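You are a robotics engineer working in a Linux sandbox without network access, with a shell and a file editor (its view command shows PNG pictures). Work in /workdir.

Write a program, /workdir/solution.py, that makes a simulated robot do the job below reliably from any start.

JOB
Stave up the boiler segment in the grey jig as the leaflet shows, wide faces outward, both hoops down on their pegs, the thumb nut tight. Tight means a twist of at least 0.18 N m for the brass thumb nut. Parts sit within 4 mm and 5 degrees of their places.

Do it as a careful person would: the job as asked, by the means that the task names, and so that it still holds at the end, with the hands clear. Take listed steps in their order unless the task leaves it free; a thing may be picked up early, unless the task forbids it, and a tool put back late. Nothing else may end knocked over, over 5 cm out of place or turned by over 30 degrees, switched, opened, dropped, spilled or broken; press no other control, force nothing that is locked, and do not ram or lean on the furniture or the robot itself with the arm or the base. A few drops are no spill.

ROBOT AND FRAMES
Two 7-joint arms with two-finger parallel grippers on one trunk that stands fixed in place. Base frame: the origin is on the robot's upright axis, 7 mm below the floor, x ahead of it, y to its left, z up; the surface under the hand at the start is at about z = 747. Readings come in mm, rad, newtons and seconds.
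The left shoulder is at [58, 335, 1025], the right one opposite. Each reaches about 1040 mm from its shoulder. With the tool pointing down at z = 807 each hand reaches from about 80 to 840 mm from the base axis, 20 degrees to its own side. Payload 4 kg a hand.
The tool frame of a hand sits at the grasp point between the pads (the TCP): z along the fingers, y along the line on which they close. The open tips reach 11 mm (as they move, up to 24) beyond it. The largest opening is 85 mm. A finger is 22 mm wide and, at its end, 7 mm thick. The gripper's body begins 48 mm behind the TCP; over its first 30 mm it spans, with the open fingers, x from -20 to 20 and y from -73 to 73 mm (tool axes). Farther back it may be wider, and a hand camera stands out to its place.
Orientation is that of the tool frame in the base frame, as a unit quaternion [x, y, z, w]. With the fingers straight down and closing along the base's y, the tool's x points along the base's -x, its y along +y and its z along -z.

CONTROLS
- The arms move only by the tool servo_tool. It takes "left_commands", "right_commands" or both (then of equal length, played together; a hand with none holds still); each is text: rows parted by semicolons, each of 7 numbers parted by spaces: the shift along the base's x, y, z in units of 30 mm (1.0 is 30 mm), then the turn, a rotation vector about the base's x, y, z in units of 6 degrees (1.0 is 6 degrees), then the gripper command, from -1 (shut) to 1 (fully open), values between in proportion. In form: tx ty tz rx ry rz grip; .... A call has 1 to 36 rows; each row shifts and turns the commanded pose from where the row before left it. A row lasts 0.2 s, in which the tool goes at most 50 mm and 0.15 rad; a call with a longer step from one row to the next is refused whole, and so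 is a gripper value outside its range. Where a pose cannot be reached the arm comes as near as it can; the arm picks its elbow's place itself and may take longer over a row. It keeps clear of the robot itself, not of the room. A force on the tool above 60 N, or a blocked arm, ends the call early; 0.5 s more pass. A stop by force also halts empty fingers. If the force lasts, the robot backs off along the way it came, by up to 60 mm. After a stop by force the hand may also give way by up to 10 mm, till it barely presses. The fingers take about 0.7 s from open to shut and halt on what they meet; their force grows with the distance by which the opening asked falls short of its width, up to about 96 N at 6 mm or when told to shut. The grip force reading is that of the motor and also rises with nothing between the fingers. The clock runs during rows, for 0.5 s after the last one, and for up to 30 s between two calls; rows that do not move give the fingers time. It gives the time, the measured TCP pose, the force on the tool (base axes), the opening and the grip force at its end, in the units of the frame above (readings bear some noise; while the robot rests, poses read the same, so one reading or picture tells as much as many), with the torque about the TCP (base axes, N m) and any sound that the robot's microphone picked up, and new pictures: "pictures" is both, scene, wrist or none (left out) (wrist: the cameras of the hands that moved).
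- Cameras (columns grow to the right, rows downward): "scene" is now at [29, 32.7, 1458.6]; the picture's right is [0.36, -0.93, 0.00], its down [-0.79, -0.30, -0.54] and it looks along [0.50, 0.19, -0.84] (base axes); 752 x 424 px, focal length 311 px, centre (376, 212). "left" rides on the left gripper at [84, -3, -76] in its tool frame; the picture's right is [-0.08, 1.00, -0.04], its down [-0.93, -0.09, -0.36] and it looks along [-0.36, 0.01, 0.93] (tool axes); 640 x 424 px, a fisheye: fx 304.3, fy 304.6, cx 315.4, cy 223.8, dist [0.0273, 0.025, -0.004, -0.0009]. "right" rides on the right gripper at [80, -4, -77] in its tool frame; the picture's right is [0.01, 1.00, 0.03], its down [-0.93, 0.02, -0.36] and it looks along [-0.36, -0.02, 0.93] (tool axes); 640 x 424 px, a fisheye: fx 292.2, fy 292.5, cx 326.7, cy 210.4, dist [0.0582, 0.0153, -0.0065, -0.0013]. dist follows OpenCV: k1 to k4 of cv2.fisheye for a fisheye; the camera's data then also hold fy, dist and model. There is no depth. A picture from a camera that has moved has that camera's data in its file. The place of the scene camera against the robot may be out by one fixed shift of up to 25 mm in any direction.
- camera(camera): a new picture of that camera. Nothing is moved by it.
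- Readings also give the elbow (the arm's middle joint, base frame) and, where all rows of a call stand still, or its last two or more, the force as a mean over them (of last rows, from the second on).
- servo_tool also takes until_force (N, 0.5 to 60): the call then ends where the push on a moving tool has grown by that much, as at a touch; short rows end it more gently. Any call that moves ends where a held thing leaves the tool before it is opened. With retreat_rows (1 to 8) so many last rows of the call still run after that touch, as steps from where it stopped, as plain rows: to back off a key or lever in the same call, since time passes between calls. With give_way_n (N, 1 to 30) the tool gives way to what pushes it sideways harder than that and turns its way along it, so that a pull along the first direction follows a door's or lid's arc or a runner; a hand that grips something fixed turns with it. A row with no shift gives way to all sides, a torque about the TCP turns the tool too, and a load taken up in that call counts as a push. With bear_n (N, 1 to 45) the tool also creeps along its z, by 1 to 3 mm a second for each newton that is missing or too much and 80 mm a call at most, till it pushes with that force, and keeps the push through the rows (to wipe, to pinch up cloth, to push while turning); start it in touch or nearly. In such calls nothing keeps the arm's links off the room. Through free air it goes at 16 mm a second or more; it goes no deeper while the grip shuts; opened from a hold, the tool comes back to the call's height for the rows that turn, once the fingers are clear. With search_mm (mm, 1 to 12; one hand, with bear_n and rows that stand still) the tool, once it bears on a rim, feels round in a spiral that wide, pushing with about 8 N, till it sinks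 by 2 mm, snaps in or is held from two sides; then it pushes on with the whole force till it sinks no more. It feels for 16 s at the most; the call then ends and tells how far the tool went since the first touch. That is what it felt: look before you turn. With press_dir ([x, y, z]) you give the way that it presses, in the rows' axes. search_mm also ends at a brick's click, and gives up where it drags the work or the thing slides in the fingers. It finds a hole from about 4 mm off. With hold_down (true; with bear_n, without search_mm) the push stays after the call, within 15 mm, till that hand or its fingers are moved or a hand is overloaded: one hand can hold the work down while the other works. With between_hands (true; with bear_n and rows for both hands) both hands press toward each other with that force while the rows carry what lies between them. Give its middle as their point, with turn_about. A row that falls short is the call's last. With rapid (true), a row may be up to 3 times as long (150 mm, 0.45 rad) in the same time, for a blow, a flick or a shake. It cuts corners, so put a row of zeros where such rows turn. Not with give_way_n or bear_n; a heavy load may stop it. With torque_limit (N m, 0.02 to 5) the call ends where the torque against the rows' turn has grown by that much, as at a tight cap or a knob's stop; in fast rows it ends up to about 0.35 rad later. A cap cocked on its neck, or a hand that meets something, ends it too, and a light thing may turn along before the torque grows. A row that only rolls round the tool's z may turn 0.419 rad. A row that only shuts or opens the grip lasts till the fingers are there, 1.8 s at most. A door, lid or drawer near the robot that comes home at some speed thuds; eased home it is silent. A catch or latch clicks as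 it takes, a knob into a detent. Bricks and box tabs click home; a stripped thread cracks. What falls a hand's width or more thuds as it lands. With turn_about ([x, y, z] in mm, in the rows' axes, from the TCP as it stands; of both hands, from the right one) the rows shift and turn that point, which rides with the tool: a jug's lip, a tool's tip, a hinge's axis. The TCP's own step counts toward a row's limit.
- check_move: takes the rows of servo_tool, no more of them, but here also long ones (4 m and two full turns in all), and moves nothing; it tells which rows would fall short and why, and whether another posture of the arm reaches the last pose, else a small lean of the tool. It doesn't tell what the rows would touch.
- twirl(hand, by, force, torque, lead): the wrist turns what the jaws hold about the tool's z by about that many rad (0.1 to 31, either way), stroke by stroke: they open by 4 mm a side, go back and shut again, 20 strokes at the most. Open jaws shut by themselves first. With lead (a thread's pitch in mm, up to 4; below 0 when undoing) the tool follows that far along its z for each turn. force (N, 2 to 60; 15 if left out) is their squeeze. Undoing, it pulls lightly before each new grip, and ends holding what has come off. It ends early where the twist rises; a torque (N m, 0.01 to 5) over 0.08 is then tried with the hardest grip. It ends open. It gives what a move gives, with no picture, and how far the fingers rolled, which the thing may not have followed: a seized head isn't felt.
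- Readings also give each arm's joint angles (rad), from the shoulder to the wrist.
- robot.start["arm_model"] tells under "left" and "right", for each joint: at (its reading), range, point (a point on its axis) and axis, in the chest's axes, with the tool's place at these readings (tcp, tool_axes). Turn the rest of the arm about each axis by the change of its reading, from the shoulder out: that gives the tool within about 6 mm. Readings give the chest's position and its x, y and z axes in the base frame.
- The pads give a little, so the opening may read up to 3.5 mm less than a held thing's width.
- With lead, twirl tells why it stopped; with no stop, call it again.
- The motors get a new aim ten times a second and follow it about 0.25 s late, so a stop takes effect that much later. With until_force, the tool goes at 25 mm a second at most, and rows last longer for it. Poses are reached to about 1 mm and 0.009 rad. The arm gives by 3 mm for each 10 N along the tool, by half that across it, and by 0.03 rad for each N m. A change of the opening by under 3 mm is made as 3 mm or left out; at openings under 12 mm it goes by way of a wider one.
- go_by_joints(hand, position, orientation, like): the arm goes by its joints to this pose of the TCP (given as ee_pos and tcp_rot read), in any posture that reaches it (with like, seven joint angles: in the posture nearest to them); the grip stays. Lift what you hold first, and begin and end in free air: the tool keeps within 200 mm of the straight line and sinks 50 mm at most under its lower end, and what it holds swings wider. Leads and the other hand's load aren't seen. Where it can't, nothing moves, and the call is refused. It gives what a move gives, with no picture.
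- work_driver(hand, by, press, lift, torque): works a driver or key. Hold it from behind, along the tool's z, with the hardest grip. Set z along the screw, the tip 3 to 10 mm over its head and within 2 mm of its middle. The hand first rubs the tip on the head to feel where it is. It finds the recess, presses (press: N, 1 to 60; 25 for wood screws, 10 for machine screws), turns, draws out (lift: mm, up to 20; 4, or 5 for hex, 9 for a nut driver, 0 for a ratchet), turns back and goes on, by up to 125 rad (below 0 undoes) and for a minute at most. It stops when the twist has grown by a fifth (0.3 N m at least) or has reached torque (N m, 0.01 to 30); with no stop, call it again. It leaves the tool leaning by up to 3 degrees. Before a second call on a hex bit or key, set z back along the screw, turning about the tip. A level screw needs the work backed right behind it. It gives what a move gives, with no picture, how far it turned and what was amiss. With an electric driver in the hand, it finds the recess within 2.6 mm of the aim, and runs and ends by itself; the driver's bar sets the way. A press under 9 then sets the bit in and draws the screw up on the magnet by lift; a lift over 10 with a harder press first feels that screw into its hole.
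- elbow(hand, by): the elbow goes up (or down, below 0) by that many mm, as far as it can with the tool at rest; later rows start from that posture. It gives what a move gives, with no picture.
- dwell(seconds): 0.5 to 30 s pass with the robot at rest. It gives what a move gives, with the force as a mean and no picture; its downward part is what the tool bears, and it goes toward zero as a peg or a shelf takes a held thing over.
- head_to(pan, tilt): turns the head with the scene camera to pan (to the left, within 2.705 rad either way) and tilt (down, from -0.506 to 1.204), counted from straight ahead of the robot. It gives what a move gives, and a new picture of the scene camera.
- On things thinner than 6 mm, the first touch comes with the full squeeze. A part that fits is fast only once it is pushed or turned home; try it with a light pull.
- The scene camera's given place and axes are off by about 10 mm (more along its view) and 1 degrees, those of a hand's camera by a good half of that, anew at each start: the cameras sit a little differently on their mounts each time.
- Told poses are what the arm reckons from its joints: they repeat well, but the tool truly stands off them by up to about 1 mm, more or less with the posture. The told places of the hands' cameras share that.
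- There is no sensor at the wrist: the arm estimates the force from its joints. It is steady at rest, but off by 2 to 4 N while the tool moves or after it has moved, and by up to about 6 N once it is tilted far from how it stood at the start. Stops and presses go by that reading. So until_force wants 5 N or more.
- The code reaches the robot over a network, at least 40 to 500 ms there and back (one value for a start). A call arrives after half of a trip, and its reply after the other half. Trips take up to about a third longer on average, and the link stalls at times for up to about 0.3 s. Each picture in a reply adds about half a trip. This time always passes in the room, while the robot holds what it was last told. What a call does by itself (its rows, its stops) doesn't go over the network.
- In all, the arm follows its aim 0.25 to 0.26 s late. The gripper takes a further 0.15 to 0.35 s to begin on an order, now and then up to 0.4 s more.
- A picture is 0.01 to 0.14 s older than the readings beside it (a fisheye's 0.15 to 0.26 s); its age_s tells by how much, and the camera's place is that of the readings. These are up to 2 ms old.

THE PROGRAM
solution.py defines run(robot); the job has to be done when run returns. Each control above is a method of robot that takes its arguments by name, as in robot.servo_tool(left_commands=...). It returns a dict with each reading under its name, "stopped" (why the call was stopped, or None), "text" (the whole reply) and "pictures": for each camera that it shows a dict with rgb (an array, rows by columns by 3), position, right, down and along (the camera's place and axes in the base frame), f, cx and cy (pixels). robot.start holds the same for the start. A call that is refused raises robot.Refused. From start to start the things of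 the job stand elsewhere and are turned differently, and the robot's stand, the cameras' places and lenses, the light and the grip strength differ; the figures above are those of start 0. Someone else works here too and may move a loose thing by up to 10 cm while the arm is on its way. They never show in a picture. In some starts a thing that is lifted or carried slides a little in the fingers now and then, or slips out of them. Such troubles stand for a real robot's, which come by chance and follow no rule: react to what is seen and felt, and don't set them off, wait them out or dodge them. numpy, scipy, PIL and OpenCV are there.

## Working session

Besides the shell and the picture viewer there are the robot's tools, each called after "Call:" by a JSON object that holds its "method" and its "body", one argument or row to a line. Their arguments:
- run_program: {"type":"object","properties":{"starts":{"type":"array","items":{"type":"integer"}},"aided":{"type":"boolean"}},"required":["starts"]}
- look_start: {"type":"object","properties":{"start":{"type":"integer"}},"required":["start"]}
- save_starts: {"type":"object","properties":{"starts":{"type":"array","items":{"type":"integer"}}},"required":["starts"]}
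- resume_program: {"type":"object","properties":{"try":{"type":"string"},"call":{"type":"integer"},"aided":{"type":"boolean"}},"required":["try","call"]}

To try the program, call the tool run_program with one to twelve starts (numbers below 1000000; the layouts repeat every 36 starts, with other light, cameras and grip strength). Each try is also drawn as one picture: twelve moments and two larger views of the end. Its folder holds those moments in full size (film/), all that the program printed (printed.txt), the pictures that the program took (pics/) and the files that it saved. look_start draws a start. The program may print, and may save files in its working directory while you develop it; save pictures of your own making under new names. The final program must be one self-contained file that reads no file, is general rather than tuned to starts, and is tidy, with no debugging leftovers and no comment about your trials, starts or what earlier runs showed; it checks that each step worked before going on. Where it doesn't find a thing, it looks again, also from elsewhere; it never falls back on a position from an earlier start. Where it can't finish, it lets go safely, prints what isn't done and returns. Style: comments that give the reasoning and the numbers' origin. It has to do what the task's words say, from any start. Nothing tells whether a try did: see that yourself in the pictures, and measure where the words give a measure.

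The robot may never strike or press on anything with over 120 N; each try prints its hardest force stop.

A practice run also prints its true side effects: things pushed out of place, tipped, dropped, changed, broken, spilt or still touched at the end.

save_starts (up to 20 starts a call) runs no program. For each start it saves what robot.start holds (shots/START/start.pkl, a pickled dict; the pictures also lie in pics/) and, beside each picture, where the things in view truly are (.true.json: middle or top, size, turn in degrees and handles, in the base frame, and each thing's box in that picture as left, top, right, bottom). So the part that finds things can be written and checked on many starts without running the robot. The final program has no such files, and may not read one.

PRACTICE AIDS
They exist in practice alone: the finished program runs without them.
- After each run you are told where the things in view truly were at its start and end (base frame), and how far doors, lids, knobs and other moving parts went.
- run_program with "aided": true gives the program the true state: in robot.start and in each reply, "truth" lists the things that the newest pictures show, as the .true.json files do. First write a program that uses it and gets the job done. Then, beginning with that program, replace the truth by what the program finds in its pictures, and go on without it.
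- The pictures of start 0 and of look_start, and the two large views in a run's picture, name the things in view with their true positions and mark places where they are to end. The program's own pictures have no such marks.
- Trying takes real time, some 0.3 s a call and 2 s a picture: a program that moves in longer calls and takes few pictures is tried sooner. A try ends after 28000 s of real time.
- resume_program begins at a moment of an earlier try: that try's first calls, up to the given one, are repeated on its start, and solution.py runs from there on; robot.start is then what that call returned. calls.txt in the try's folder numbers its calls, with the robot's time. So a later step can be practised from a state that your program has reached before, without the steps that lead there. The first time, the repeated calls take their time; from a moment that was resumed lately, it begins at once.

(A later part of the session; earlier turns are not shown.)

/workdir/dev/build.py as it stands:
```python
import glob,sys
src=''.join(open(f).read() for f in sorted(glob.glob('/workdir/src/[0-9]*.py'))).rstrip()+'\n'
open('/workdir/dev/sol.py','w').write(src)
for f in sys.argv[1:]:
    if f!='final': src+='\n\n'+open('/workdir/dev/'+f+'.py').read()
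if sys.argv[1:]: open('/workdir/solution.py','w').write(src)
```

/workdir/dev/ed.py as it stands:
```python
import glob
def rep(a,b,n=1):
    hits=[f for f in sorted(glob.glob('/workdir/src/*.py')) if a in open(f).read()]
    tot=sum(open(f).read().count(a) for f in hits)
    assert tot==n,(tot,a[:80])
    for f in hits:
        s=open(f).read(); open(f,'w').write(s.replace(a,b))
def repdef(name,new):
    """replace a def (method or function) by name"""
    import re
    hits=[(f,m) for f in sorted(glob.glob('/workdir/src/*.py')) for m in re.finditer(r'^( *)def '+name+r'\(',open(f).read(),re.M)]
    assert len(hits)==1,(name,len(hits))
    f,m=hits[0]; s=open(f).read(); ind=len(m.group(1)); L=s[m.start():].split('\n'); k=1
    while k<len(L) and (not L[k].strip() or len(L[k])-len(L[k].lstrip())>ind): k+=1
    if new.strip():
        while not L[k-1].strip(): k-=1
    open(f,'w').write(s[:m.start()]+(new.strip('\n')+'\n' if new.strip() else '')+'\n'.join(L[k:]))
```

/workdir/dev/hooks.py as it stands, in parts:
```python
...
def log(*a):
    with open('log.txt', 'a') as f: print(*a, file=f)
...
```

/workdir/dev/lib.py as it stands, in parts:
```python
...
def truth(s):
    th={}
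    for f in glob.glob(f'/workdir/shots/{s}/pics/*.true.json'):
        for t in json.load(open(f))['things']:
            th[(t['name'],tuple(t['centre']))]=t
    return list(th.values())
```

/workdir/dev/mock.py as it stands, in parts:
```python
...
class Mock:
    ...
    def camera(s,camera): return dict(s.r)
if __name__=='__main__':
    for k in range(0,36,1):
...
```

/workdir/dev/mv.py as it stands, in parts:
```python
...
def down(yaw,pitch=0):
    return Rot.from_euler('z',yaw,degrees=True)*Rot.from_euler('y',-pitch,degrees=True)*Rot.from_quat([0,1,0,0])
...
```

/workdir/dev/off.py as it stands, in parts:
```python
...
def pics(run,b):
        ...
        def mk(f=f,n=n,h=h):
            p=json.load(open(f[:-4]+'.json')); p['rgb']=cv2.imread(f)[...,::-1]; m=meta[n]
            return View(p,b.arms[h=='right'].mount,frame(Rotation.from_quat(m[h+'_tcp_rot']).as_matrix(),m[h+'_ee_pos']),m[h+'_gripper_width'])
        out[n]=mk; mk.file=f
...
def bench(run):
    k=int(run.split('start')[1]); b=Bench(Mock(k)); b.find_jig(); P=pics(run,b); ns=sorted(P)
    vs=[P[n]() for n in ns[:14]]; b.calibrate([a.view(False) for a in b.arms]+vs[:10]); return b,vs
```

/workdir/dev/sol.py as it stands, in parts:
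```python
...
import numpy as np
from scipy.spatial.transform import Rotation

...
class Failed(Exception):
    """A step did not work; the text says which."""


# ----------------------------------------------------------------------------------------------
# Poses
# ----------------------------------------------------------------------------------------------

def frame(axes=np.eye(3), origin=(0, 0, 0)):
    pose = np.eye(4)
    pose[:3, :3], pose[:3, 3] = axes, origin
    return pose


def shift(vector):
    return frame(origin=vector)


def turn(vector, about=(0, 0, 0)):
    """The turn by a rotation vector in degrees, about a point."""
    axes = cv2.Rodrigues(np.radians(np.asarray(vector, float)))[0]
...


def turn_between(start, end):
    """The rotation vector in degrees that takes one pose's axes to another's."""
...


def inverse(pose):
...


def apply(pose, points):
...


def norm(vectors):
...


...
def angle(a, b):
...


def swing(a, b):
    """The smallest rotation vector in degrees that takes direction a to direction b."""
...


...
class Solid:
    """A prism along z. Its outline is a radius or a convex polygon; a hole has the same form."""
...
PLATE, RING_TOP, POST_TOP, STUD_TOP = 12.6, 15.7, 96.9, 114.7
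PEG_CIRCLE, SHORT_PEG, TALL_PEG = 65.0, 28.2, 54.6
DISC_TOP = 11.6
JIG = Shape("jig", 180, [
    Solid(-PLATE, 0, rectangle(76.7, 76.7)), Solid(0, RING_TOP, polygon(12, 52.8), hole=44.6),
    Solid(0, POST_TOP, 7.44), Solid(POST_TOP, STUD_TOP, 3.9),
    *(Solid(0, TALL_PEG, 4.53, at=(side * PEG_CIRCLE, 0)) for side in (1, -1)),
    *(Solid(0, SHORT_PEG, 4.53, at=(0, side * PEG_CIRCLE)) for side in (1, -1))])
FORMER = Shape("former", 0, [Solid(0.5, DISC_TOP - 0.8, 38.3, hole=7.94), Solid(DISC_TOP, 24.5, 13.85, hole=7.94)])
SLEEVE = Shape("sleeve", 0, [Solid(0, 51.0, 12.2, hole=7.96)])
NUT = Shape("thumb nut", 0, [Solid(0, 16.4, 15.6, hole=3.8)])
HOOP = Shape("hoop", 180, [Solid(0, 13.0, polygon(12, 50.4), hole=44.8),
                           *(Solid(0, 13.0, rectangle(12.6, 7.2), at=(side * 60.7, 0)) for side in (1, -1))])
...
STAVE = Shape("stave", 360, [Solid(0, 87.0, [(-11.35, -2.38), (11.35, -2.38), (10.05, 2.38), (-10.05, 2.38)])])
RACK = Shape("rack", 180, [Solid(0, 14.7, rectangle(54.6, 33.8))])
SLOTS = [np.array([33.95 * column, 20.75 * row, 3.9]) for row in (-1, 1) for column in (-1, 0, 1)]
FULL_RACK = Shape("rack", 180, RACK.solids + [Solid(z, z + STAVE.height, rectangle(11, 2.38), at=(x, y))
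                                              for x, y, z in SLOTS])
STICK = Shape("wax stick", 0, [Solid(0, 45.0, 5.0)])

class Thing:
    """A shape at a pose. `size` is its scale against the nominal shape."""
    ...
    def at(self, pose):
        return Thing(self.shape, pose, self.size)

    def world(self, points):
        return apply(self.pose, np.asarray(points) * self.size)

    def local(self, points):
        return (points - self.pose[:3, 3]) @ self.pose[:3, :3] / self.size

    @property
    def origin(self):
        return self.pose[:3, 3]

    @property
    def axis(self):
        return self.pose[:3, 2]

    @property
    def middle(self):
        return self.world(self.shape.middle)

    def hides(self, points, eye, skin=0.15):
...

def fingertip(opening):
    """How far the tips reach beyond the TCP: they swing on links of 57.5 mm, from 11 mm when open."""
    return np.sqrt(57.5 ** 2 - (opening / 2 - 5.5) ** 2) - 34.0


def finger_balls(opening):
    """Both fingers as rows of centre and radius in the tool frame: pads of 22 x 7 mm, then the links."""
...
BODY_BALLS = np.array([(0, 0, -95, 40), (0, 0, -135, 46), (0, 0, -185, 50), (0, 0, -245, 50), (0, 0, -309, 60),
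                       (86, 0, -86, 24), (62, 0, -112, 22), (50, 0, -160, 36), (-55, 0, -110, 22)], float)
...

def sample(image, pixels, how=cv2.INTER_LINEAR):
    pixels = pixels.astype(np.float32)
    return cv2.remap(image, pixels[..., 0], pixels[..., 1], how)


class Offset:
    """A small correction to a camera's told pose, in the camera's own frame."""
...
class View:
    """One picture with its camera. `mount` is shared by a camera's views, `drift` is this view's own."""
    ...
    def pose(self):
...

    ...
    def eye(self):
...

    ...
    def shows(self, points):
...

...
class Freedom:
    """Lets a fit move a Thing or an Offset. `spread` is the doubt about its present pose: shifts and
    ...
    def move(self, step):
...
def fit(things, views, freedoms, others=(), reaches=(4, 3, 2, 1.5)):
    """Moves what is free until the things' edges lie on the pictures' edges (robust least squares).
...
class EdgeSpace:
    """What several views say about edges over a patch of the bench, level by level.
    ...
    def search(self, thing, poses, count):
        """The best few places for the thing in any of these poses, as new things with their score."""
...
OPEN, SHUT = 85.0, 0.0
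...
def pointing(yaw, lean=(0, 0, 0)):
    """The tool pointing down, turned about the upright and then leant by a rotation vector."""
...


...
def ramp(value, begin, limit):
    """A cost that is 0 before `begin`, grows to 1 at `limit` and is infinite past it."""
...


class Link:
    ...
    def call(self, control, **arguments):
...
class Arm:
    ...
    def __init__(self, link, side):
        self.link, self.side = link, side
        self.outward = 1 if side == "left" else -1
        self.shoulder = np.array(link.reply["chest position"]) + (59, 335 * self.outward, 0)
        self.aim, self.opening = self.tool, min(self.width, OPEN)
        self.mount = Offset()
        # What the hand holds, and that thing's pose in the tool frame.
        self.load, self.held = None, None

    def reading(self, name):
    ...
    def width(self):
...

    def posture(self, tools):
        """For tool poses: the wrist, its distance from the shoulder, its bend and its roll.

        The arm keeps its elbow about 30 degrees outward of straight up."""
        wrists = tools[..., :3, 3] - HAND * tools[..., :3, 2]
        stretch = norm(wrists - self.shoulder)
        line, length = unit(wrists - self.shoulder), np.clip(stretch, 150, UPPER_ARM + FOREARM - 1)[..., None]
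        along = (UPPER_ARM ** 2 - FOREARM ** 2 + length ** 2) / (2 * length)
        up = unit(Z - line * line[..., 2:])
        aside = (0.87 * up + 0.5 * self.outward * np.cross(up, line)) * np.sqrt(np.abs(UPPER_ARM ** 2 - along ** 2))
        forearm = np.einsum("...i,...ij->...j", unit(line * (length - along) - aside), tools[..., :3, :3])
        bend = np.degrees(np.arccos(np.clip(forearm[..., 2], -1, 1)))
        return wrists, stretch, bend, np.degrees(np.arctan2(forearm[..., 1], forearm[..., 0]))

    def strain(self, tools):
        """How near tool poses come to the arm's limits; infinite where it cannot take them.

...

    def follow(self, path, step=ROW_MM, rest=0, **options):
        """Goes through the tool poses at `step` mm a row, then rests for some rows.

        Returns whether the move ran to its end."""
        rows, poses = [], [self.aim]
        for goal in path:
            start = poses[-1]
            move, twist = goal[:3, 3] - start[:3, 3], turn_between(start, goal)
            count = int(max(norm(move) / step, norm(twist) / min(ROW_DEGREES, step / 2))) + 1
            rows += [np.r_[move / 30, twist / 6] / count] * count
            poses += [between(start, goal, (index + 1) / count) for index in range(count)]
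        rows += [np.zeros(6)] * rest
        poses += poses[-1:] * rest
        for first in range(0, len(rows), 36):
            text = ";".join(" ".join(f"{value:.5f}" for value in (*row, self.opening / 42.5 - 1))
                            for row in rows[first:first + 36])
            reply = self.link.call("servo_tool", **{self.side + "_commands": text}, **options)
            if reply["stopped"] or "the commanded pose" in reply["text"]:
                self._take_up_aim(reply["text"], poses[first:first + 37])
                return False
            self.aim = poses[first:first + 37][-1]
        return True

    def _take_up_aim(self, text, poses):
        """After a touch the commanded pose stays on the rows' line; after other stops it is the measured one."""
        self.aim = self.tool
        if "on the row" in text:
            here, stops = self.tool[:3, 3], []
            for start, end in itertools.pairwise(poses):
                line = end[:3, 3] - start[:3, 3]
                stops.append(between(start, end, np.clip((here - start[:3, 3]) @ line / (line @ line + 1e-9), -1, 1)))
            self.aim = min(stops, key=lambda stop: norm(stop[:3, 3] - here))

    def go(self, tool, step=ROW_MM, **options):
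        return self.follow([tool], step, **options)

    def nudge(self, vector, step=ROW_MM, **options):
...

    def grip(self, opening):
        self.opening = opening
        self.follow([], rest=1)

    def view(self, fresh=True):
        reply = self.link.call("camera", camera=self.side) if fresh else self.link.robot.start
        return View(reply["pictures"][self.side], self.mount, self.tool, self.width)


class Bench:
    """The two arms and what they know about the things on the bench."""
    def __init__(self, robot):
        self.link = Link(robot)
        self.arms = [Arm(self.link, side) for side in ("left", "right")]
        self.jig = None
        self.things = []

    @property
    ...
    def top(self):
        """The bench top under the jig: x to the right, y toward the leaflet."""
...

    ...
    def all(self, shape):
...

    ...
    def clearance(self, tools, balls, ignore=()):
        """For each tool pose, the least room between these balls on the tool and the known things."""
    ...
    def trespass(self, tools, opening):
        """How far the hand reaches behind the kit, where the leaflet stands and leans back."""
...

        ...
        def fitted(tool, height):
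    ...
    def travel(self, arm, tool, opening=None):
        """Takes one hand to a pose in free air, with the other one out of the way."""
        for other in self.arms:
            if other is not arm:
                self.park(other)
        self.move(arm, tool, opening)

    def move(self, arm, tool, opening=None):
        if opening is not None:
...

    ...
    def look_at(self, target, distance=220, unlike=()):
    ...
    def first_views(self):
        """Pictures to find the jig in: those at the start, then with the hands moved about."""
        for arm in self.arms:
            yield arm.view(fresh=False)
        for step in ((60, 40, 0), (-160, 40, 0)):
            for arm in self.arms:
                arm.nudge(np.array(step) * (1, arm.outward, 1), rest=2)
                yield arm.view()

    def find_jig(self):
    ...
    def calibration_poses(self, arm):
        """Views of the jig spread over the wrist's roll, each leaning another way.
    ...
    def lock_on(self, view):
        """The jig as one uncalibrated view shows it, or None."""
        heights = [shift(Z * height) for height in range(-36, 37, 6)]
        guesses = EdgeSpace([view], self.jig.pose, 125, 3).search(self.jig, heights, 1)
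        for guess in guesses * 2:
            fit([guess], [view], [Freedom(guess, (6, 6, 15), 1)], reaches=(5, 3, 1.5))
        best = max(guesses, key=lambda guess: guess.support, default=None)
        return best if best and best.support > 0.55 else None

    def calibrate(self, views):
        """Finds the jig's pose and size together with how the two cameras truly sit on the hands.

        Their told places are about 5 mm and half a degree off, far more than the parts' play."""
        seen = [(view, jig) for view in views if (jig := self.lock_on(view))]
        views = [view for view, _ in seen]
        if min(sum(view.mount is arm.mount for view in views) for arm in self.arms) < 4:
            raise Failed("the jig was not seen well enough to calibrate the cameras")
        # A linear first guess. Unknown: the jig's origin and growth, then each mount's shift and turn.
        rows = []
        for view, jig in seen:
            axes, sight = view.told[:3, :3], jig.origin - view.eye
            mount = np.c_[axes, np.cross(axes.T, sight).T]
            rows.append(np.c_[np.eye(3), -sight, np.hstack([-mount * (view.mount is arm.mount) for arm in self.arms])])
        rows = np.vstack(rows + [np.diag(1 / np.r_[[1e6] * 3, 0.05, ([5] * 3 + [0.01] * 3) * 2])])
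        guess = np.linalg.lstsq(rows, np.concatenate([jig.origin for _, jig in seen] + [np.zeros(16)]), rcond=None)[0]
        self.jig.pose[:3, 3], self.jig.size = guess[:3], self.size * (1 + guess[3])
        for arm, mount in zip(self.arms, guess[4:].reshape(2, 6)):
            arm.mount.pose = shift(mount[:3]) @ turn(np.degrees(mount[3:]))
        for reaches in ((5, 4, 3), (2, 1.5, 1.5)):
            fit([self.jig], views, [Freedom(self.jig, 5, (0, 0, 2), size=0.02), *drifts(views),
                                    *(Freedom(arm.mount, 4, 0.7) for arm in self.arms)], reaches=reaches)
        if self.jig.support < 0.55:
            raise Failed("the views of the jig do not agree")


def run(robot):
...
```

View /tmp/a.png

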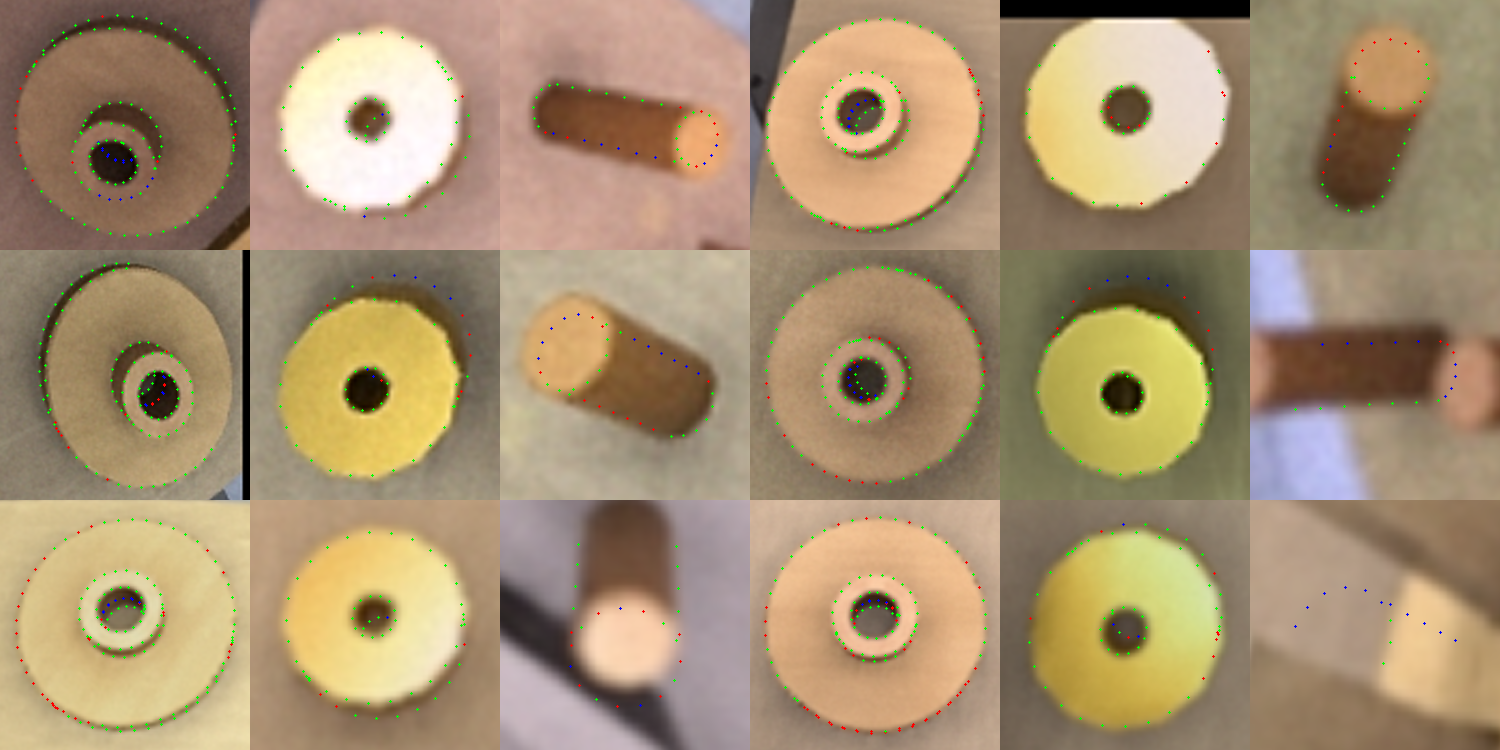

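```bash
cd /workdir/src && cat > 5_find.py <<'EOF'
    def collides(self, thing, depth=3):
        """Whether a guessed thing would reach into a known one."""
        hull = thing.world(thing.shape.hull)
        return any(min(other.distance(hull).min(), thing.distance(other.world(other.shape.hull)).min()) < -depth
                   or np.mean(other.distance(hull) < -0.5) > 0.2 for other in self.things if other is not thing)

    def standing(self, shape, space, count):
        """Up to so many new things of a shape that stand upright on the bench, the surest first."""
        yaws = range(0, shape.period, 12) if shape is HOOP else [0]
        guesses = space.search(Thing(shape, np.eye(4), self.size), [turn(Z * yaw) for yaw in yaws], count + 3)
        for guess in guesses:
            views = sorted(space.views, key=lambda view: norm(view.eye - guess.middle) - 1e3 * view.shows(guess.middle)[0])
            # The wax sticks are no part of the kit and have a size of their own.
            freedom = Freedom(guess, (3, 3, 0.2), (0, 0, 6 * bool(shape.period)), size=0.1 * (shape is STICK))
            fit([guess], views[:4], [freedom], self.things)
        found = []
        for guess in sorted(guesses, key=lambda guess: -guess.support):
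            if (guess.support > SURE and not self.collides(guess)
                    and all(norm(guess.origin - other.origin) > shape.extent for other in found)):
                found.append(guess)
        return found[:count]

    def survey(self):
        """Finds the jig, calibrates the cameras on it, and then finds the rest of the kit around it."""
        self.find_jig()
        views = [arm.view(fresh=False) for arm in self.arms]
        for arm in self.arms:
            for tool in self.calibration_poses(arm):
                self.travel(arm, tool, OPEN)
                views.append(arm.view())
        self.calibrate(views)
        views = [views[2], views[-2]]
        wanted = {FULL_RACK: 2, FORMER: 2, HOOP: 2, SLEEVE: 1, NUT: 1}
        quarters = [(190, 110), (190, -110), (-220, -110), (-170, 110)]
        rim = [(-330, -120), (0, -150), (0, 170), (290, 0), (-180, 0), (180, 0)]
        for places, distance in ((quarters, 290), (rim + quarters, 230)):
            for x, y in places:
                views.append(self.look_at(apply(self.top, (x, y, 0)), distance))
            space = EdgeSpace(views, self.top, (440, 310), 2.5)
            for shape, count in (*wanted.items(), (STICK, 3)):
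                self.things += self.standing(shape, space, count - len(self.all(shape)))
            missing = [shape.name for shape, count in wanted.items() if len(self.all(shape)) < count]
            if not missing:
                break
        else:
            raise Failed("not found: " + ", ".join(missing))
        for rack in self.all(FULL_RACK):
            rack.shape = RACK
            self.things += [Thing(STAVE, rack.pose @ shift(slot * self.size), self.size) for slot in SLOTS]

    def confirm(self, thing, view):
        """Corrects a resting thing's pose from one close view; False if it is not about there."""
        if thing.shape is STAVE:
            guesses = [thing.at(thing.pose @ turn(X * lean)) for lean in (0, -2, 2)]
            for guess in guesses:
                fit([guess], [view], [Freedom(guess, (0.8, 0.8, 0.3), (2, 0.2, 1.5), guess.pose)], self.besides(thing))
        else:
            space = EdgeSpace([view], shift(thing.origin), thing.shape.extent * self.size + 8, 1)
            guesses = [thing.at(thing.pose), *space.search(thing, [frame(thing.pose[:3, :3])], 1)]
            for guess in guesses:
                freedom = Freedom(guess, (2, 2, 0.3), (0, 0, 3 * bool(thing.shape.period)))
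                fit([guess], [view], [freedom], self.besides(thing))
        best = max(guesses, key=lambda guess: guess.support)
        thing.support = best.support
        if best.support > LIKELY:
            thing.pose = best.pose
        return best.support > LIKELY

    def besides(self, thing):
        return [other for other in self.things if other is not thing]

    def search_for(self, thing, place):
        """Looks for a thing that was moved or has fallen, around a place and from several sides."""
        self.things = self.besides(thing)
        place = np.r_[place[:2], self.level]
        views = []
        for _ in range(4):
            views.append(self.look_at(place, 260, views))
        if thing.shape is STAVE:
            if all(self.confirm(thing, view) for view in views[:2]):
                self.things.append(thing)
                return
        else:
            for found in self.standing(thing.shape, EdgeSpace(views, shift(place), 240, 2.5), 1):
                thing.pose = found.pose
                self.things.append(thing)
                return
        raise Failed(f"a {thing.shape.name} is lost")


EOF
cat > 6_hand.py <<'EOF'
# ----------------------------------------------------------------------------------------------
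# Handling
# ----------------------------------------------------------------------------------------------

class Grip:
    """A way to hold a thing: the tool's pose in the thing's frame, and the width between the pads.

    `tips` is the pose of the middle between the fingertips, `spare` the opening beyond the width."""

    def __init__(self, tips, width, spare, cost=0.0):
        self.pose = tips @ shift(-Z * fingertip(width))
        self.width, self.opening, self.cost = width, min(width + spare, OPEN), cost


def tilted_tips(x, floor, tilt):
    """Fingertips that close along y with their lower corner at the height `floor`, either way round.

    A tilt takes the wrist toward x, which lengthens the arm's reach by 5 mm a degree."""
    place = shift((x, 0, floor + PAD * abs(np.sin(np.radians(tilt)))))
    return [place @ pointing(yaw, Y * tilt) for yaw in (0, 180)]


def round_grips(width, floor, tilts):
    """Grips across a cylinder; when tilted, the pads' low corner is kept near the line of contact."""
    return [Grip(turn(Z * yaw) @ tips, width, 16, (tilt / 40) ** 2) for yaw in range(0, 360, 30) for tilt in tilts
            for tips in tilted_tips(-min(6, tilt / 5), floor, tilt)[:1 + (tilt != 0)]]


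def face_grips(size, last=False):
    """Grips on the top of a stave's faces.

    A pad is wider than the inner face, so it is kept off the x side, where the neighbour already
    stands. The last stave has neighbours on both sides and is held in the middle, by less of its top."""
    grips = []
    for tilt in (0, -6, 6, -12, 12) if last else range(-40, 41, 8):
        cosine, sine = np.cos(np.radians(tilt)), np.sin(np.radians(tilt))
        depth = 10 if last else 16
        sides = -depth * sine + np.array([-PAD, PAD]) * cosine
        low, high = min(sides[0], -PAD / cosine), max(sides[1], PAD / cosine)
        aside = -(low + high) / 2 if last else 8.5 * size - high
        floor = STAVE.height * size - depth * cosine - PAD * abs(sine)
        grips += [Grip(tips, 4.76 * size, 16, (tilt / 25) ** 2) for tips in tilted_tips(aside - depth * sine, floor, tilt)]
    return grips


def lug_grips(size, tilts=(0, 10, 20, 30, 40)):
    """Grips across either lug of a hoop, 2.5 mm clear of its wall and with the wrist outward."""
    return [Grip(turn(Z * yaw) @ tips, 14.4 * size, 16, (tilt / 40) ** 2) for yaw in (0, 180) for tilt in tilts
            for tips in tilted_tips(50.4 * size + PAD + 2.5 - tilt / (15 if tilt > 0 else 4), 1.5, tilt)]


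def wall_grips(size):
    """Grips on a hoop's wall, good only for moving it about the bench."""
    return [Grip(turn(Z * yaw) @ shift(Y * 47.3 * size) @ tips, 6.2 * size, 16, 0.5 + (tilt / 40) ** 2)
            for yaw in (-30, 0, 30, 150, 180, 210) for tilt in (-45, -30, 0, 30, 45)
            for tips in tilted_tips(-tilt / 6, 1.5, tilt)]


def upright(pose):
    return frame((turn(swing(pose[:3, 2], Z)) @ pose)[:3, :3], pose[:3, 3])


class Plan:
    """Which arm takes a thing, by which grip, to which pose."""

    def __init__(self, cost, arm, grip, goal):
        self.cost, self.arm, self.grip, self.goal = cost, arm, grip, goal


class Hands(Bench):
    """Picks things up, and brings them to where they can be taken in the way a step needs."""

    def awkwardness(self, arm, tools, opening, rise, thing, pads):
        """The cost of tool poses that the hand must also be able to leave straight up by `rise`."""
        costs = arm.strain(tools) + arm.strain(shift(Z * rise) @ tools)
        fingers = finger_balls(opening)
        links = np.vstack([fingers[fingers[:, 3] > 5], BODY_BALLS])
        open_ = np.isfinite(costs)
        tools = tools[open_]
        lowest = (tools[:, 2, :3] @ links[:, :3].T - links[:, 3]).min(1) + tools[:, 2, 3]
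        room = self.clearance(tools, np.vstack([fingers, BODY_BALLS]) if pads else links, [thing])
        costs[open_] += 2 * ramp(room, 10, 0.5) + ramp(lowest - self.level, 12, 4) + self.trespass(tools, opening) / 8
        return costs

    def plan(self, thing, grips, goals, rise, pose=None):
        """The easiest way to take a thing from its pose to one of the goals; its cost may be infinite."""
        holds, goals = np.array([grip.pose for grip in grips]), np.array(goals)
        opening = max(grip.opening for grip in grips)
        picks = (thing.pose if pose is None else pose) @ holds
        best = Plan(np.inf, None, None, None)
        for arm in self.arms:
            first = self.awkwardness(arm, picks, opening, 40, thing, True) + [grip.cost for grip in grips]
            usable = np.flatnonzero(np.isfinite(first))
            if len(usable):
                places = goals[:, None] @ holds[usable]
                second = self.awkwardness(arm, places.reshape(-1, 4, 4), opening - 6, rise, thing, False)
                rolling = np.abs(arm.posture(places)[3] - arm.posture(picks[usable])[3]) / 400
                costs = first[usable] + second.reshape(len(goals), -1) + rolling + 0.4 * (arm is not self.active)
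                goal, grip = np.unravel_index(costs.argmin(), costs.shape)
                if costs.min() < best.cost:
                    best = Plan(costs.min(), arm, grips[usable[grip]], goals[goal])
        return best

    def moving_grips(self, thing):
        """Every grip that will do for moving a thing about the bench."""
        size, shape = self.size, thing.shape
        if shape is STAVE:
            return face_grips(size)
        if shape is HOOP:
            return lug_grips(size, range(-30, 51, 10)) + wall_grips(size)
        floor = {FORMER: DISC_TOP * size + 1.7, SLEEVE: SLEEVE.height * size - 20, NUT: 2}[shape]
        return round_grips(2 * shape.solids[-1].radius * size, floor, (0, 15, 30, 45))

    def free_spots(self, thing):
        """Places on the bench, in front of the jig and racks or behind them, with room for the thing."""
        spots = apply(self.top, [(x, y, 0) for y in (-135, 125) for x in range(-200, 201, 50)])
        room = np.min([other.distance(spots + 5 * Z) for other in self.besides(thing)], axis=0)
        return spots[room > 30 + 0.7 * norm(thing.shape.hull[:, :2]).max()]

    def plan_relay(self, thing, grips, goals, rise):
        """A move to a place and pose on the bench from which the wanted move can be made."""
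        step = 30 if thing.shape.period else 360
        stops = [shift(spot) @ turn(Z * yaw) for spot in self.free_spots(thing) for yaw in range(0, 360, step)]
        onward = [self.plan(thing, grips, goals, rise, stop).cost for stop in stops]
        best = Plan(np.inf, None, None, None)
        for index in np.argsort(onward):
            if onward[index] >= best.cost - 0.5:
                break
            turns = [stops[index] @ turn(Z * yaw) for yaw in range(0, step, 30)]
            plan = self.plan(thing, self.moving_grips(thing), turns, 30)
            plan.cost += onward[index]
            best = min(best, plan, key=lambda option: option.cost)
        if best.arm is None:
            raise Failed(f"no hand can take a {thing.shape.name} where it lies")
        return best

    def pick(self, thing, plan):
        """Looks at the thing once more from just above, grips it and lifts it clear."""
        arm, grip = plan.arm, plan.grip

        def grasp():
            # A stave may lean in its slot; the pads right it about its foot.
            return (upright(thing.pose) if angle(thing.axis, Z) < 6 else thing.pose) @ grip.pose

        planned = grasp()
        self.travel(arm, shift(40 * Z) @ planned, grip.opening)
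        if not self.confirm(thing, arm.view()):
            raise Lost(thing.middle)
        arm.go(shift(30 * Z) @ grasp(), 12)
        if not arm.go(grasp(), 5, until_force=9) and arm.tool[2, 3] > grasp()[2, 3] + 3:
            arm.go(shift(40 * Z) @ planned, 20)
            raise Lost(thing.middle)
        arm.grip(SHUT)
        if abs(arm.width - grip.width) > 3:
            arm.grip(grip.opening)
            arm.go(shift(40 * Z) @ planned, 20)
            raise Lost(thing.middle)
        arm.load, arm.held, arm.held_width = thing, inverse(grip.pose), arm.width
        self.things = self.besides(thing)
        if not arm.nudge(20 * Z, 10):
            raise Failed(f"a {thing.shape.name} is stuck")

    def measure_load(self, arm):
        """Measures the held thing against the jig in one picture, so that the arm's own error drops out."""
        view = arm.view()
        told = view.pose
        fit([self.jig], [view], [Freedom(view.drift, 0.6, 0.06)], [*self.things, arm.load.at(arm.tool @ arm.held)],
            (3, 2, 1.5))
        tool = view.pose @ inverse(told) @ arm.tool
        pads = tool @ shift(Z * (fingertip(arm.width) - 7))
        load = arm.load
        load.pose = tool @ arm.held
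        fit([load], [view], [Freedom(load, (1, 0.4, 1), (0.2, 0.7, 0.2 * bool(load.shape.period)), pads)], self.things)
        arm.held = inverse(arm.tool) @ load.pose

    def release(self, arm, spare=10, rise=45):
        """Opens a little and rises; the thing is taken to stay as it was held."""
        thing, arm.load = arm.load, None
        thing.pose = arm.tool @ arm.held
        self.things.append(thing)
        arm.grip(arm.width + spare)
        arm.nudge(rise * Z, 12, rest=1)

    def set_down(self, plan):
        arm = plan.arm
        self.travel(arm, shift(20 * Z) @ plan.goal @ inverse(arm.held))
        self.measure_load(arm)
        arm.carry(shift(6 * Z) @ plan.goal, 8)
        arm.carry(shift(-3 * Z) @ plan.goal, 1.5, until_force=6)
        self.release(arm, 14)

    def bring(self, thing, grips, goals, rise, put):
        """Takes a thing by one of the grips and has `put` fit it at one of the goals.

        If no hand can do that at once, it is first set down elsewhere. If it is lost on the way, it is
        looked for and taken anew."""
        for _ in range(10):
            try:
                plan = self.plan(thing, grips, goals, rise)
                if plan.arm:
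                    self.pick(thing, plan)
                    self.travel(plan.arm, shift(rise * Z) @ plan.goal @ plan.grip.pose)
                    self.measure_load(plan.arm)
                    put(plan.arm, plan.goal, rise)
                    return
                plan = self.plan_relay(thing, grips, goals, rise)
                self.pick(thing, plan)
                self.set_down(plan)
            except Lost as loss:
                self.search_for(thing, loss.place)
        raise Failed(f"a {thing.shape.name} could not be brought to its place")


EOF
cat > 7_job.py <<'EOF'
# ----------------------------------------------------------------------------------------------
# The job
# ----------------------------------------------------------------------------------------------

# Where the staves go, as bearings in the jig. The leaflet has the left six first, then the right six.
# In this order each has one neighbour, and the ring is closed at the front, which is easiest to reach.
SEATS = [240, 210, 180, 150, 120, 90, 60, 30, 0, -30, -60, -90]
# A stave's middle when its wide face is against the ring.
STAVE_CIRCLE = 41.2


class Job(Hands):
    """The steps of the leaflet."""

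    def in_jig(self, height, yaw=0):
        return self.jig.pose @ shift(Z * height * self.size) @ turn(Z * yaw)

    def seat(self, way):
        return self.in_jig(0, way + 90) @ shift(-Y * STAVE_CIRCLE * self.size)

    def loose(self, shape):
        return [thing for thing in self.all(shape) if thing not in self.fitted]

    def add(self, things, grips, goals, rise, put):
        """Fits the one of these things that is easiest to bring."""
        thing = min(things, key=lambda thing: self.plan(thing, grips, goals, rise).cost)
        self.bring(thing, grips, goals, rise, put)
        self.fitted.append(thing)

    def lower(self, arm, goal, force=10):
        """Lowers the load toward just under the goal until it bears; returns how far it stays above."""
        arm.carry(shift(-3 * Z) @ goal, 4, until_force=force)
        return arm.carried[2, 3] - goal[2, 3]

    def feel_in(self, arm, force, width):
        arm.follow([], rest=3, bear_n=force, search_mm=width, press_dir=[0, 0, -1])

    def slide_on(self, arm, goal, rise, mouth):
        """Lowers a ring-like load over the post or the staves, whose top is `mouth` above the goal."""
        thing = arm.load
        arm.carry(shift(Z * (rise - 3)) @ goal, 5)
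        arm.carry(shift(Z * (mouth + 3)) @ goal, 5, until_force=8)
        for _ in range(3):
            if self.lower(arm, goal) < 2.5:
                break
            self.feel_in(arm, 10, 3)
        self.release(arm, 12, max(45, STUD_TOP * self.size + self.jig.origin[2] - arm.tool[2, 3]))
        self.confirm(thing, arm.view())

    def add_to_post(self, shape, height, floor, tilts):
        grips = round_grips(2 * shape.solids[-1].radius * self.size, floor, tilts)
        goals = [self.in_jig(height, yaw) for yaw in range(0, 360, 30)]
        self.add(self.loose(shape), grips, goals, (STUD_TOP - height) * self.size + 12,
                 lambda arm, goal, rise: self.slide_on(arm, goal, rise, (POST_TOP - height) * self.size))

    def add_lower_former(self):
        # With the hand upright, the stud would meet the palm before the former is down.
        self.add_to_post(FORMER, 0, DISC_TOP * self.size + 1.7, (30, 36, 42))

    def add_sleeve(self):
        self.add_to_post(SLEEVE, FORMER.height, SLEEVE.height * self.size - 18, (0, 15, 30, 40))

    def add_upper_former(self):
        self.add_to_post(FORMER, FORMER.height + SLEEVE.height, DISC_TOP * self.size + 1.7, (0, 15, 30, 40))

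    def put_stave(self, arm, seat, rise):
        """Brings a stave in from outside like a keystone, then feels its foot into the groove."""
        stave = arm.load
        count = len(self.all(STAVE)) - len(self.loose(STAVE))
        aside = 0 if count == len(SEATS) - 1 else -3

        def by(along, inward, up):
            return seat @ shift((along, inward, up))

        ring, disc = RING_TOP * self.size, DISC_TOP * self.size
        arm.carry(by(aside, -5, rise - 4), 8)
        arm.carry(by(aside, -5, ring + 14), 16)
        arm.carry(by(aside, -5, ring + 7), 4, until_force=8)
        arm.carry(by(0, 1.3, ring + 5), 3)
        arm.carry(by(0, 1.3, disc + 1.2), 2, until_force=8)
        arm.carry(by(0, -0.3, disc + 0.8), 2)
        self.lower(arm, by(0, -0.3, 0), 14)
        self.release(arm, 8)
        self.confirm(stave, arm.view())

    def add_staves(self):
        rise = STAVE.height * self.size + 14
        for index, way in enumerate(SEATS):
            # Staves are shared out over all the open seats, so that no far stave is left for a far seat.
            staves = self.loose(STAVE)
            costs = [[min(self.plan(stave, face_grips(self.size, later == SEATS[-1]), [self.seat(later)], rise).cost, 12)
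                      for stave in staves] for later in SEATS[index:]]
            stave = staves[linear_sum_assignment(costs)[1][0]]
            self.add([stave], face_grips(self.size, way == SEATS[-1]), [self.seat(way)], rise, self.put_stave)

    def add_hoop(self, peg, yaw):
        goals = [self.in_jig(peg, yaw), self.in_jig(peg, yaw + 180)]
        self.add(self.loose(HOOP), lug_grips(self.size), goals, (STAVE.height - peg) * self.size + 18,
                 lambda arm, goal, rise: self.slide_on(arm, goal, rise, (STAVE.height - peg) * self.size))

    def put_nut(self, arm, goal, rise):
        arm.carry(shift(Z * 4) @ goal, 4)
        arm.carry(shift(-Z * 8) @ goal, 2, until_force=7)
        arm.view()
        self.feel_in(arm, 8, 3)
        arm.view()
        for _ in range(4):
            self.link.call("twirl", hand=arm.side, by=31, force=20, torque=0.27, lead=1.25)
            arm.view()

    def add_nut(self):
        grips = round_grips(31 * self.size, 4, (0,))
        self.add(self.loose(NUT), grips, [self.in_jig(STUD_TOP, yaw) for yaw in range(0, 360, 30)], 15, self.put_nut)


EOF
cat > 9_run.py <<'EOF'
def run(robot):
    job = Job(robot)
    steps = [("finding the kit", job.survey), ("the lower former", job.add_lower_former),
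             ("the sleeve", job.add_sleeve), ("the staves", job.add_staves),
             ("the upper former", job.add_upper_former),
             ("the hoop on the short pegs", lambda: job.add_hoop(SHORT_PEG, 90)),
             ("the hoop on the tall pegs", lambda: job.add_hoop(TALL_PEG, 0)), ("the thumb nut", job.add_nut)]
    for name, step in steps:
        step()
EOF
cd ../dev; python3 - <<'EOF'
from ed import *
rep('''        if self.jig.support < 0.55:
            raise Failed("the views of the jig do not agree")

''','''        if self.jig.support < SURE:
            raise Failed("the views of the jig do not agree")
''')
rep("best.support > 0.55 else","best.support > SURE else")
rep("from scipy.spatial","from scipy.optimize import linear_sum_assignment\nfrom scipy.spatial")
rep('''    """A step did not work; the text says which."""
''','''    """A step did not work; the text says which."""


class Lost(Exception):
    """A thing is not where it was thought to be, or has left the hand, near this place."""

    def __init__(self, place):
        super().__init__()
        self.place = place
''')
rep('''def sample(image''','''# Shares of a model's edge points that find an edge: a chance fit over several views stays under SURE.
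# LIKELY is enough for a thing that is expected at just that place.
SURE, LIKELY = 0.56, 0.42


def sample(image''')
rep('''        self.things = []
''','''        self.things, self.fitted = [], []
        self.active = None
''')
rep('''        self.move(arm, tool, opening)

''','''        self.active = arm
        self.move(arm, tool, opening)

''')
rep('''def fingertip(opening):''','''# Half the width of a finger pad.
PAD = 11.0


def fingertip(opening):''')
rep('''        # What the hand holds, and that thing's pose in the tool frame.
        self.load, self.held = None, None
''','''        # What the hand holds, that thing's pose in the tool frame, and the opening it makes.
        self.load = self.held = self.held_width = None
''')
rep('''            if reply["stopped"] or "the commanded pose" in reply["text"]:
                self._take_up_aim(reply["text"], poses[first:first + 37])
                return False
            self.aim = poses[first:first + 37][-1]
        return True
''','''            self.aim = poses[first:first + 37][-1]
            cut_short = reply["stopped"] or "the commanded pose" in reply["text"]
            if cut_short:
                self._take_up_aim(reply["text"], poses[first:first + 37])
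            self.check_load()
            if cut_short:
                return False
        return True

    def check_load(self):
        if self.load and ("left the tool" in self.link.reply["text"] or self.width < self.held_width - 3):
            place, self.load = self.load.at(self.carried).middle, None
            raise Lost(place)
''')
rep('''    def grip(self, opening):''','''    def carry(self, pose, step, **options):
        """Moves the load toward a pose, making up for what the tool now lags sideways behind its aim."""
        lag = np.clip((self.aim - self.tool)[:3, 3] * (1, 1, 0), -0.8, 0.8)
        return self.go(shift(0.6 * lag) @ pose @ inverse(self.held), step, **options)

    def grip(self, opening):''')
rep('''    def posture(self''','''    @property
    def carried(self):
        return self.tool @ self.held

    def posture(self''')
rep('''    def view(self, fresh=True):
        reply = self.link.call("camera", camera=self.side) if fresh else self.link.robot.start
        return View(reply["pictures"][self.side], self.mount, self.tool, self.width)
''','''    def view(self):
        reply = self.link.call("camera", camera=self.side)
        self.check_load()
        return View(reply["pictures"][self.side], self.mount, self.tool, self.width)
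''')
rep('''        self.mount = Offset()
''','''        self.mount = Offset()
        self.first_view = View(link.reply["pictures"][side], self.mount, self.tool, self.width)
''')
rep("arm.view(fresh=False)","arm.first_view",2)
rep('Solid(0, 45.0, 5.0)','Solid(0, 46.0, 5.5)')
rep('[Solid(0, 16.4, 15.6, hole=3.8)]','[Solid(3.0, 16.4, 15.6, hole=3.8)]')
EOF
sed -i 's/a.view(False)/a.first_view/' off.py
cat >> hooks.py <<'EOF'
def _rel(a, b):
    d = inverse(a) @ b
    return np.r_[d[:3, 3], turn_between(np.eye(4), d)].round(1).tolist()
def _wrap(cls, name, after=None, before=None):
    f = getattr(cls, name)
    def wrapped(*a, **k):
        pre = before(*a, **k) if before else None
        r = f(*a, **k)
        if after: after(pre, r, *a, **k)
        return r
    setattr(cls, name, wrapped)
_J = []
def _state(s):
    _STATES[_N[0]] = dict(things=[(t.shape.name, t.pose.copy(), t.size, t in s.fitted) for t in s.things], mounts=[a.mount.pose.copy() for a in s.arms], loads=[(a.load.shape.name, a.held.copy()) if a.load else None for a in s.arms], aims=[(a.aim.copy(), a.opening) for a in s.arms])
    _pk.dump(_STATES, open('states.pkl', 'wb'))
_STATES = {}
_wrap(Bench, 'survey', lambda p, r, s: (_state(s), log('SURVEY size', round(s.size, 3), s.jig.origin, [(t.shape.name[:4], round(float(t.support), 2), *apply(inverse(s.top), t.origin)[:2].round().tolist()) for t in s.things if t.shape is not STAVE])))
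_wrap(Bench, 'confirm', lambda p, r, s, t, v: log('  confirm', t.shape.name, round(t.support, 2), _rel(p, t.pose)), lambda s, t, v: (_state(s), t.pose.copy())[1])
_wrap(Hands, 'measure_load', lambda p, r, s, a: log('  inhand', a.load.shape.name, round(s.jig.support, 2), round(a.load.support, 2), _rel(p, a.held)), lambda s, a: (_state(s), a.held.copy())[1])
_wrap(Hands, 'pick', None, lambda s, t, p: log('PICK', t.shape.name, p.arm.side, round(p.cost, 2), 'tilt', round(angle(-Z, (t.pose @ p.grip.pose)[:3, 2])), 'at', apply(inverse(s.top), t.middle).round(), 'to', apply(inverse(s.top), p.goal[:3, 3]).round()))
_wrap(Arm, 'carry', lambda p, r, a, pose, *x, **k: log('     off', _rel(pose, a.carried)))
_wrap(Bench, 'search_for', lambda p, r, s, t, pl: log('FOUND', round(t.support, 2), apply(inverse(s.top), t.middle).round(1), 'axes z', t.pose[2, :3].round(2)), lambda s, t, pl: (_state(s), log('LOST', t.shape.name, apply(inverse(s.top), pl).round())))
EOF
python3 build.py hooks
cat > t_plan.py <<'EOF'
from off import *
import sol,os
from lib import truth
def layout(k):
    f=f'/tmp/lay{k}.pkl'
    if os.path.exists(f): return pickle.load(open(f,'rb'))
    b=Bench(Mock(k)); t=truth(k); st=[x for x in t if 'stave' in x['name']]; c=np.mean([x['centre'] for x in st],0); s=st[0]['size'][2]/87; T=c[2]-47.4*s
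    b.jig=Thing(JIG,shift((c[0],c[1],T+12.6*s))@turn(Z*st[0]['yaw'])@shift(Y*9.7),s); b.things=[b.jig]; vs=[]
    for a in b.arms:
        j=b.lock_on(a.first_view)
        if j: v=a.first_view; v.drift.pose=inverse(v.told)@b.jig.pose@inverse(j.pose)@v.told; vs.append(v)
    out=[('jig',b.jig.pose)]+[('rack',b.top@shift((x,-9.7,0))) for x in (178,-178)]
    for x in t:
        for n in ('former','sleeve','stave','stick'):
            if n in x['name']: out.append((n,shift((*x['centre'][:2],T+3.9*s*(n=='stave')))@turn(Z*x['yaw'])))
    sp=EdgeSpace(vs,b.top,(440,310),3)
    h=[shift((*x['centre'][:2],T))@turn(Z*x['yaw']) for x in t if 'hoop' in x['name']]
    for g in sp.search(Thing(HOOP,np.eye(4),s),[turn(Z*a) for a in range(0,180,10)],6):
        if len(h)<2 and all(norm(g.origin-p[:3,3])>50 for p in h+[o[1] for o in out if o[0]!='stave']): h.append(g.pose)
    out+=[('hoop',p) for p in h]
    out+=[('nut',g.pose) for g in sp.search(Thing(NUT,np.eye(4),s),[np.eye(4)],12) if all(norm(g.origin-o[1][:3,3])>30 for o in out) and abs(apply(inverse(b.top),g.origin)[1])<200 and apply(inverse(b.top),g.origin)[0]>-340][:1]
    pickle.dump((s,out),open(f,'wb')); return s,out
SH=dict(jig=JIG,rack=RACK,former=FORMER,sleeve=SLEEVE,stave=STAVE,stick=STICK,hoop=HOOP,nut=NUT)
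def mockjob(k):
    m=Mock(k); m.twirl=lambda **k:dict(m.r); j=Job(m); s,out=layout(k); j.things=[Thing(SH[n],p,s) for n,p in out]; j.jig=j.things[0]; j.txt=[]
    j.confirm=lambda *a:True; j.measure_load=lambda a:None
    for a in j.arms: a.view=lambda:None; a.check_load=lambda:None
    p0=j.pick; s0=m.servo_tool; m.w={}
    def pick(t,p):
        j.txt.append('%s%s%d%s'%(t.shape.name[:2],p.arm.side[0].upper(),round(angle(-Z,(t.pose@p.grip.pose)[:3,2])),'*'*int(norm(p.goal[:2,3]-j.jig.origin[:2])>60))+('(%.0f)'%p.cost if p.cost>4 else '')); m.w[p.arm.side]=p.grip.width; p0(t,p)
    def servo(**k):
        s0(**k)
        for h in m.w: m.r[h+'_gripper_width']=max(m.r[h+'_gripper_width'],m.w[h])
        return dict(m.r)
    def lower(arm,goal,*a,**k): arm.carry(goal,5); return 0
    j.pick=pick; m.servo_tool=servo; j.lower=lower
    return m,j
if __name__=='__main__':
  for k in eval(sys.argv[1]):
    m,j=mockjob(k); t0=time.time()
    try:
        for f in (j.add_lower_former,j.add_sleeve,j.add_staves,j.add_upper_former,lambda:j.add_hoop(SHORT_PEG,90),lambda:j.add_hoop(TALL_PEG,0),j.add_nut): f()
    except Failed as e: j.txt.append(str(e))
    print(k,' '.join(j.txt).replace('st',''),m.rows,round(time.time()-t0),flush=True)
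EOF
export OMP_NUM_THREADS=1 OPENBLAS_NUM_THREADS=1; (python3 t_plan.py 'range(0,36,2)' > /tmp/a.txt 2>&1 &  python3 t_plan.py 'range(1,36,2)' >/tmp/b.txt 2>&1; wait); cat /tmp/a.txt /tmp/b.txt
```

```text
0 foL30 slL0 L16 L16 L8 L8 L16 L24 L24 L24 L16 L16 L24 L0 foL0 hoL10 hoL20 thL0 1290 7
2 foL30 slL15 L24 L8 L8 L16 L32 L24 L24 L24 L16 L24 L24 L12 foL0 hoL10 hoL20 thL0 1262 7
4 foL30 slL15 R8 R8 R16 R24 R24 R16* R16 R24 R24 R24 R16 R8 R12 foR15 hoR0 hoR10 thR0 1328 7
6 foR30 slR0 L8 L0 L8 R24 L8 L24 L24 L24 L24 L16 L24 L6 foL0 hoR10 hoR10 thR0 1415 8
8 foL30 slL0 L8 L16 L8 L8 L8 L24 L24 L24 L16 L16 L24 L0 foL0 hoL10 hoL30* hoL0 thL0 1328 8
10 foL30 slL0 L8 L16 L8 L8 L8 L24 L24 L24 L16 L16 L24 L0 foL0 hoL10 hoR20 thR0 1279 8
12 foL30 slL0 L8 L8 L8 L16 L32 L24 L24 L24 L16 L24 L24 L12 foL0 hoR10 hoR20 thR0 1318 7
14 foR30 slR0 L8 L24 L8 L16 L32(4) L24 L24 L16 L16 L16 L24 L12 foL15 hoR10 hoR20 thL0 1297 7
16 foR30 slR0 L8 L8 L8 R24 R24 R16* R16 R24 R24 R24 R16 R8 R12 foR15 hoR0 hoR10 thR0 1345 8
18 foL30 slR0 R8 R8 R24 R24 R24 R16* R16 R24 R24 R16 R8 R8 R12 foR15 hoR10 hoR10 thL0 1401 8
20 foL30 slL15 L16 L8 L8 L8 L24 L24 L24 L24 L8 L16 L24 L0 foL0 hoL10 hoL20 thL30* thL0 1347 8
22 foL30 slL15 L8 L8 L8 L8 L16 L24 L24 L24 L16 L16 L24 L0 foL0 hoL10 hoL30 thL0 1276 7
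24 foL30 slL30 L8 L24 L8 L16 L32 L24 L24 L24 L16 L24 L24 L12 foL0 hoL10 hoL40 thL0 1298 6
26 foL30 slL0 L8 L8 L8 L8 L16 L24 L24 L24 L16 L24 L24 L0 foL0 hoL10 hoL0 thL0 1322 6
28 foR30 slR15 L24 L8 L8 L8 L8 R24 R16 L24 L24 R24 R24 R6 foR15 hoL10 hoR0 thR0 1457 7
30 foL30 slL15 L24 L32 L8 L16 L32 L24 L24 L24 L16 L24 L24 L12 foL15 hoL10 hoR30(9) thR0 1307 6
32 foL30 slR15 L8 L8 L8 L8 L16 L24 L24 L24 L16 L24 L24 L12 foL0 hoR10 hoR20 thR0 1395 7
34 foR30 slR0 L8 L8 L8 R24 L8 L24 L16 L24 L16 L16 L24 L0 foL0 hoR10 hoR0 thR0 1331 7
1 foL30 slL0 L16 L8 L8 L8 L8 L24 L24 L24 L16 L16 L24 L0 foL0 hoR10 hoR20 thR0 1311 7
3 foL30 slL0 L24 L24 L16 R16 R24 R24 L24 L24 L24 L16 L16 L0 foL15 hoL10 hoR0 thR0 1357 8
5 foL30 slL0 L8 L16 L0 L8 L8 L24 L24 L24 L16 L24 L24 L0 foL0 hoL10 hoR20 thR0 1313 7
7 foL30 slR15 L8 L8 L8 L16 L32 L24 L24 L24 L24 L24 L24 L12 foL0 hoR10 hoL30* hoR0 thL0 1505 8
9 foL30 slL0 L16 L8 L8 L16 L24 L24 L24 L24 L16 L24 L24 L12 foL0 hoR10 hoR10 thR0 1360 7
11 foL30 slL0 L16 L8 L8 L8 L8 L24 L24 L24 L16 L16 L24 L0 foL0 hoL10 hoL10 thL0 1259 8
13 foL30 slR15 L8 L8 L8 L16 L24 L24 L24 L24 L16 L16 L24 L0 foL0 hoR10 hoR10 thR0 1373 8
15 foL30 slL0 L8 L8 L8 L16 L24 L24 L24 L24 L16 L24 L24 L12 foL0 hoR10 hoR20 thL0 1313 7
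17 foL30 slR15 L8 L8 L8 L8 L16 L24 L24 L24 L16 L16 L24 L0 foL0 hoL10 hoL20 thL0 1351 8
19 foL30 slL0 L8 L0 L8 R24 R24 L16 L24 L24 L24 L16 L24 L12 foL0 hoR10 hoR10 thR0 1345 7
21 foL30 slL0 L24 L24 L24 L16 L16 L24 L24 L16 L16 L16 L16 L0 foL0 hoL10 hoL10 thL0 1280 7
23 foL30 slL15 L16 L32 R16 R24 R24 R24* R16 R24 R24 R24 R24 R16 R12 foR15 hoR10 hoR10 thR0 1360 8
25 foR30 slR15 L8 L32 L16 L24 L32 L24 L24 L24 L16 L24 L24 L12 foL15 hoR10 hoR20 thL0 1356 6
27 foR30 slL0 L8 L8 L8 L8 L24 L24 L24 L24 L16 L24 L24 L12 foL0 hoR10 hoR20 thR0 1381 7
29 foL30 slL0 L8 L8 L8 L8 L16 L24 L24 L24 L16 L24 L24 L12 foL0 hoL10 hoL20 thL0 1297 6
31 foL30 slL0 L16 L24 L24 L16 R24 R24 L24 L16 L24 L16 L8 L0 foL0 hoL10 hoL10 thL0 1356 7
33 foL30 slL0 L16 L24 L24 L24 L24 L24 L24 L16 L8 L8 L8 L0 foL15 hoL10 hoL0 thR0* thL0 1407 7
35 foL30 slL15 L8 L32 L8 L16 L32 L24 L24 L24 L16 L24 L24 L12 foL15 hoL10 hoR20(4) thR0(6) 1336 7
```

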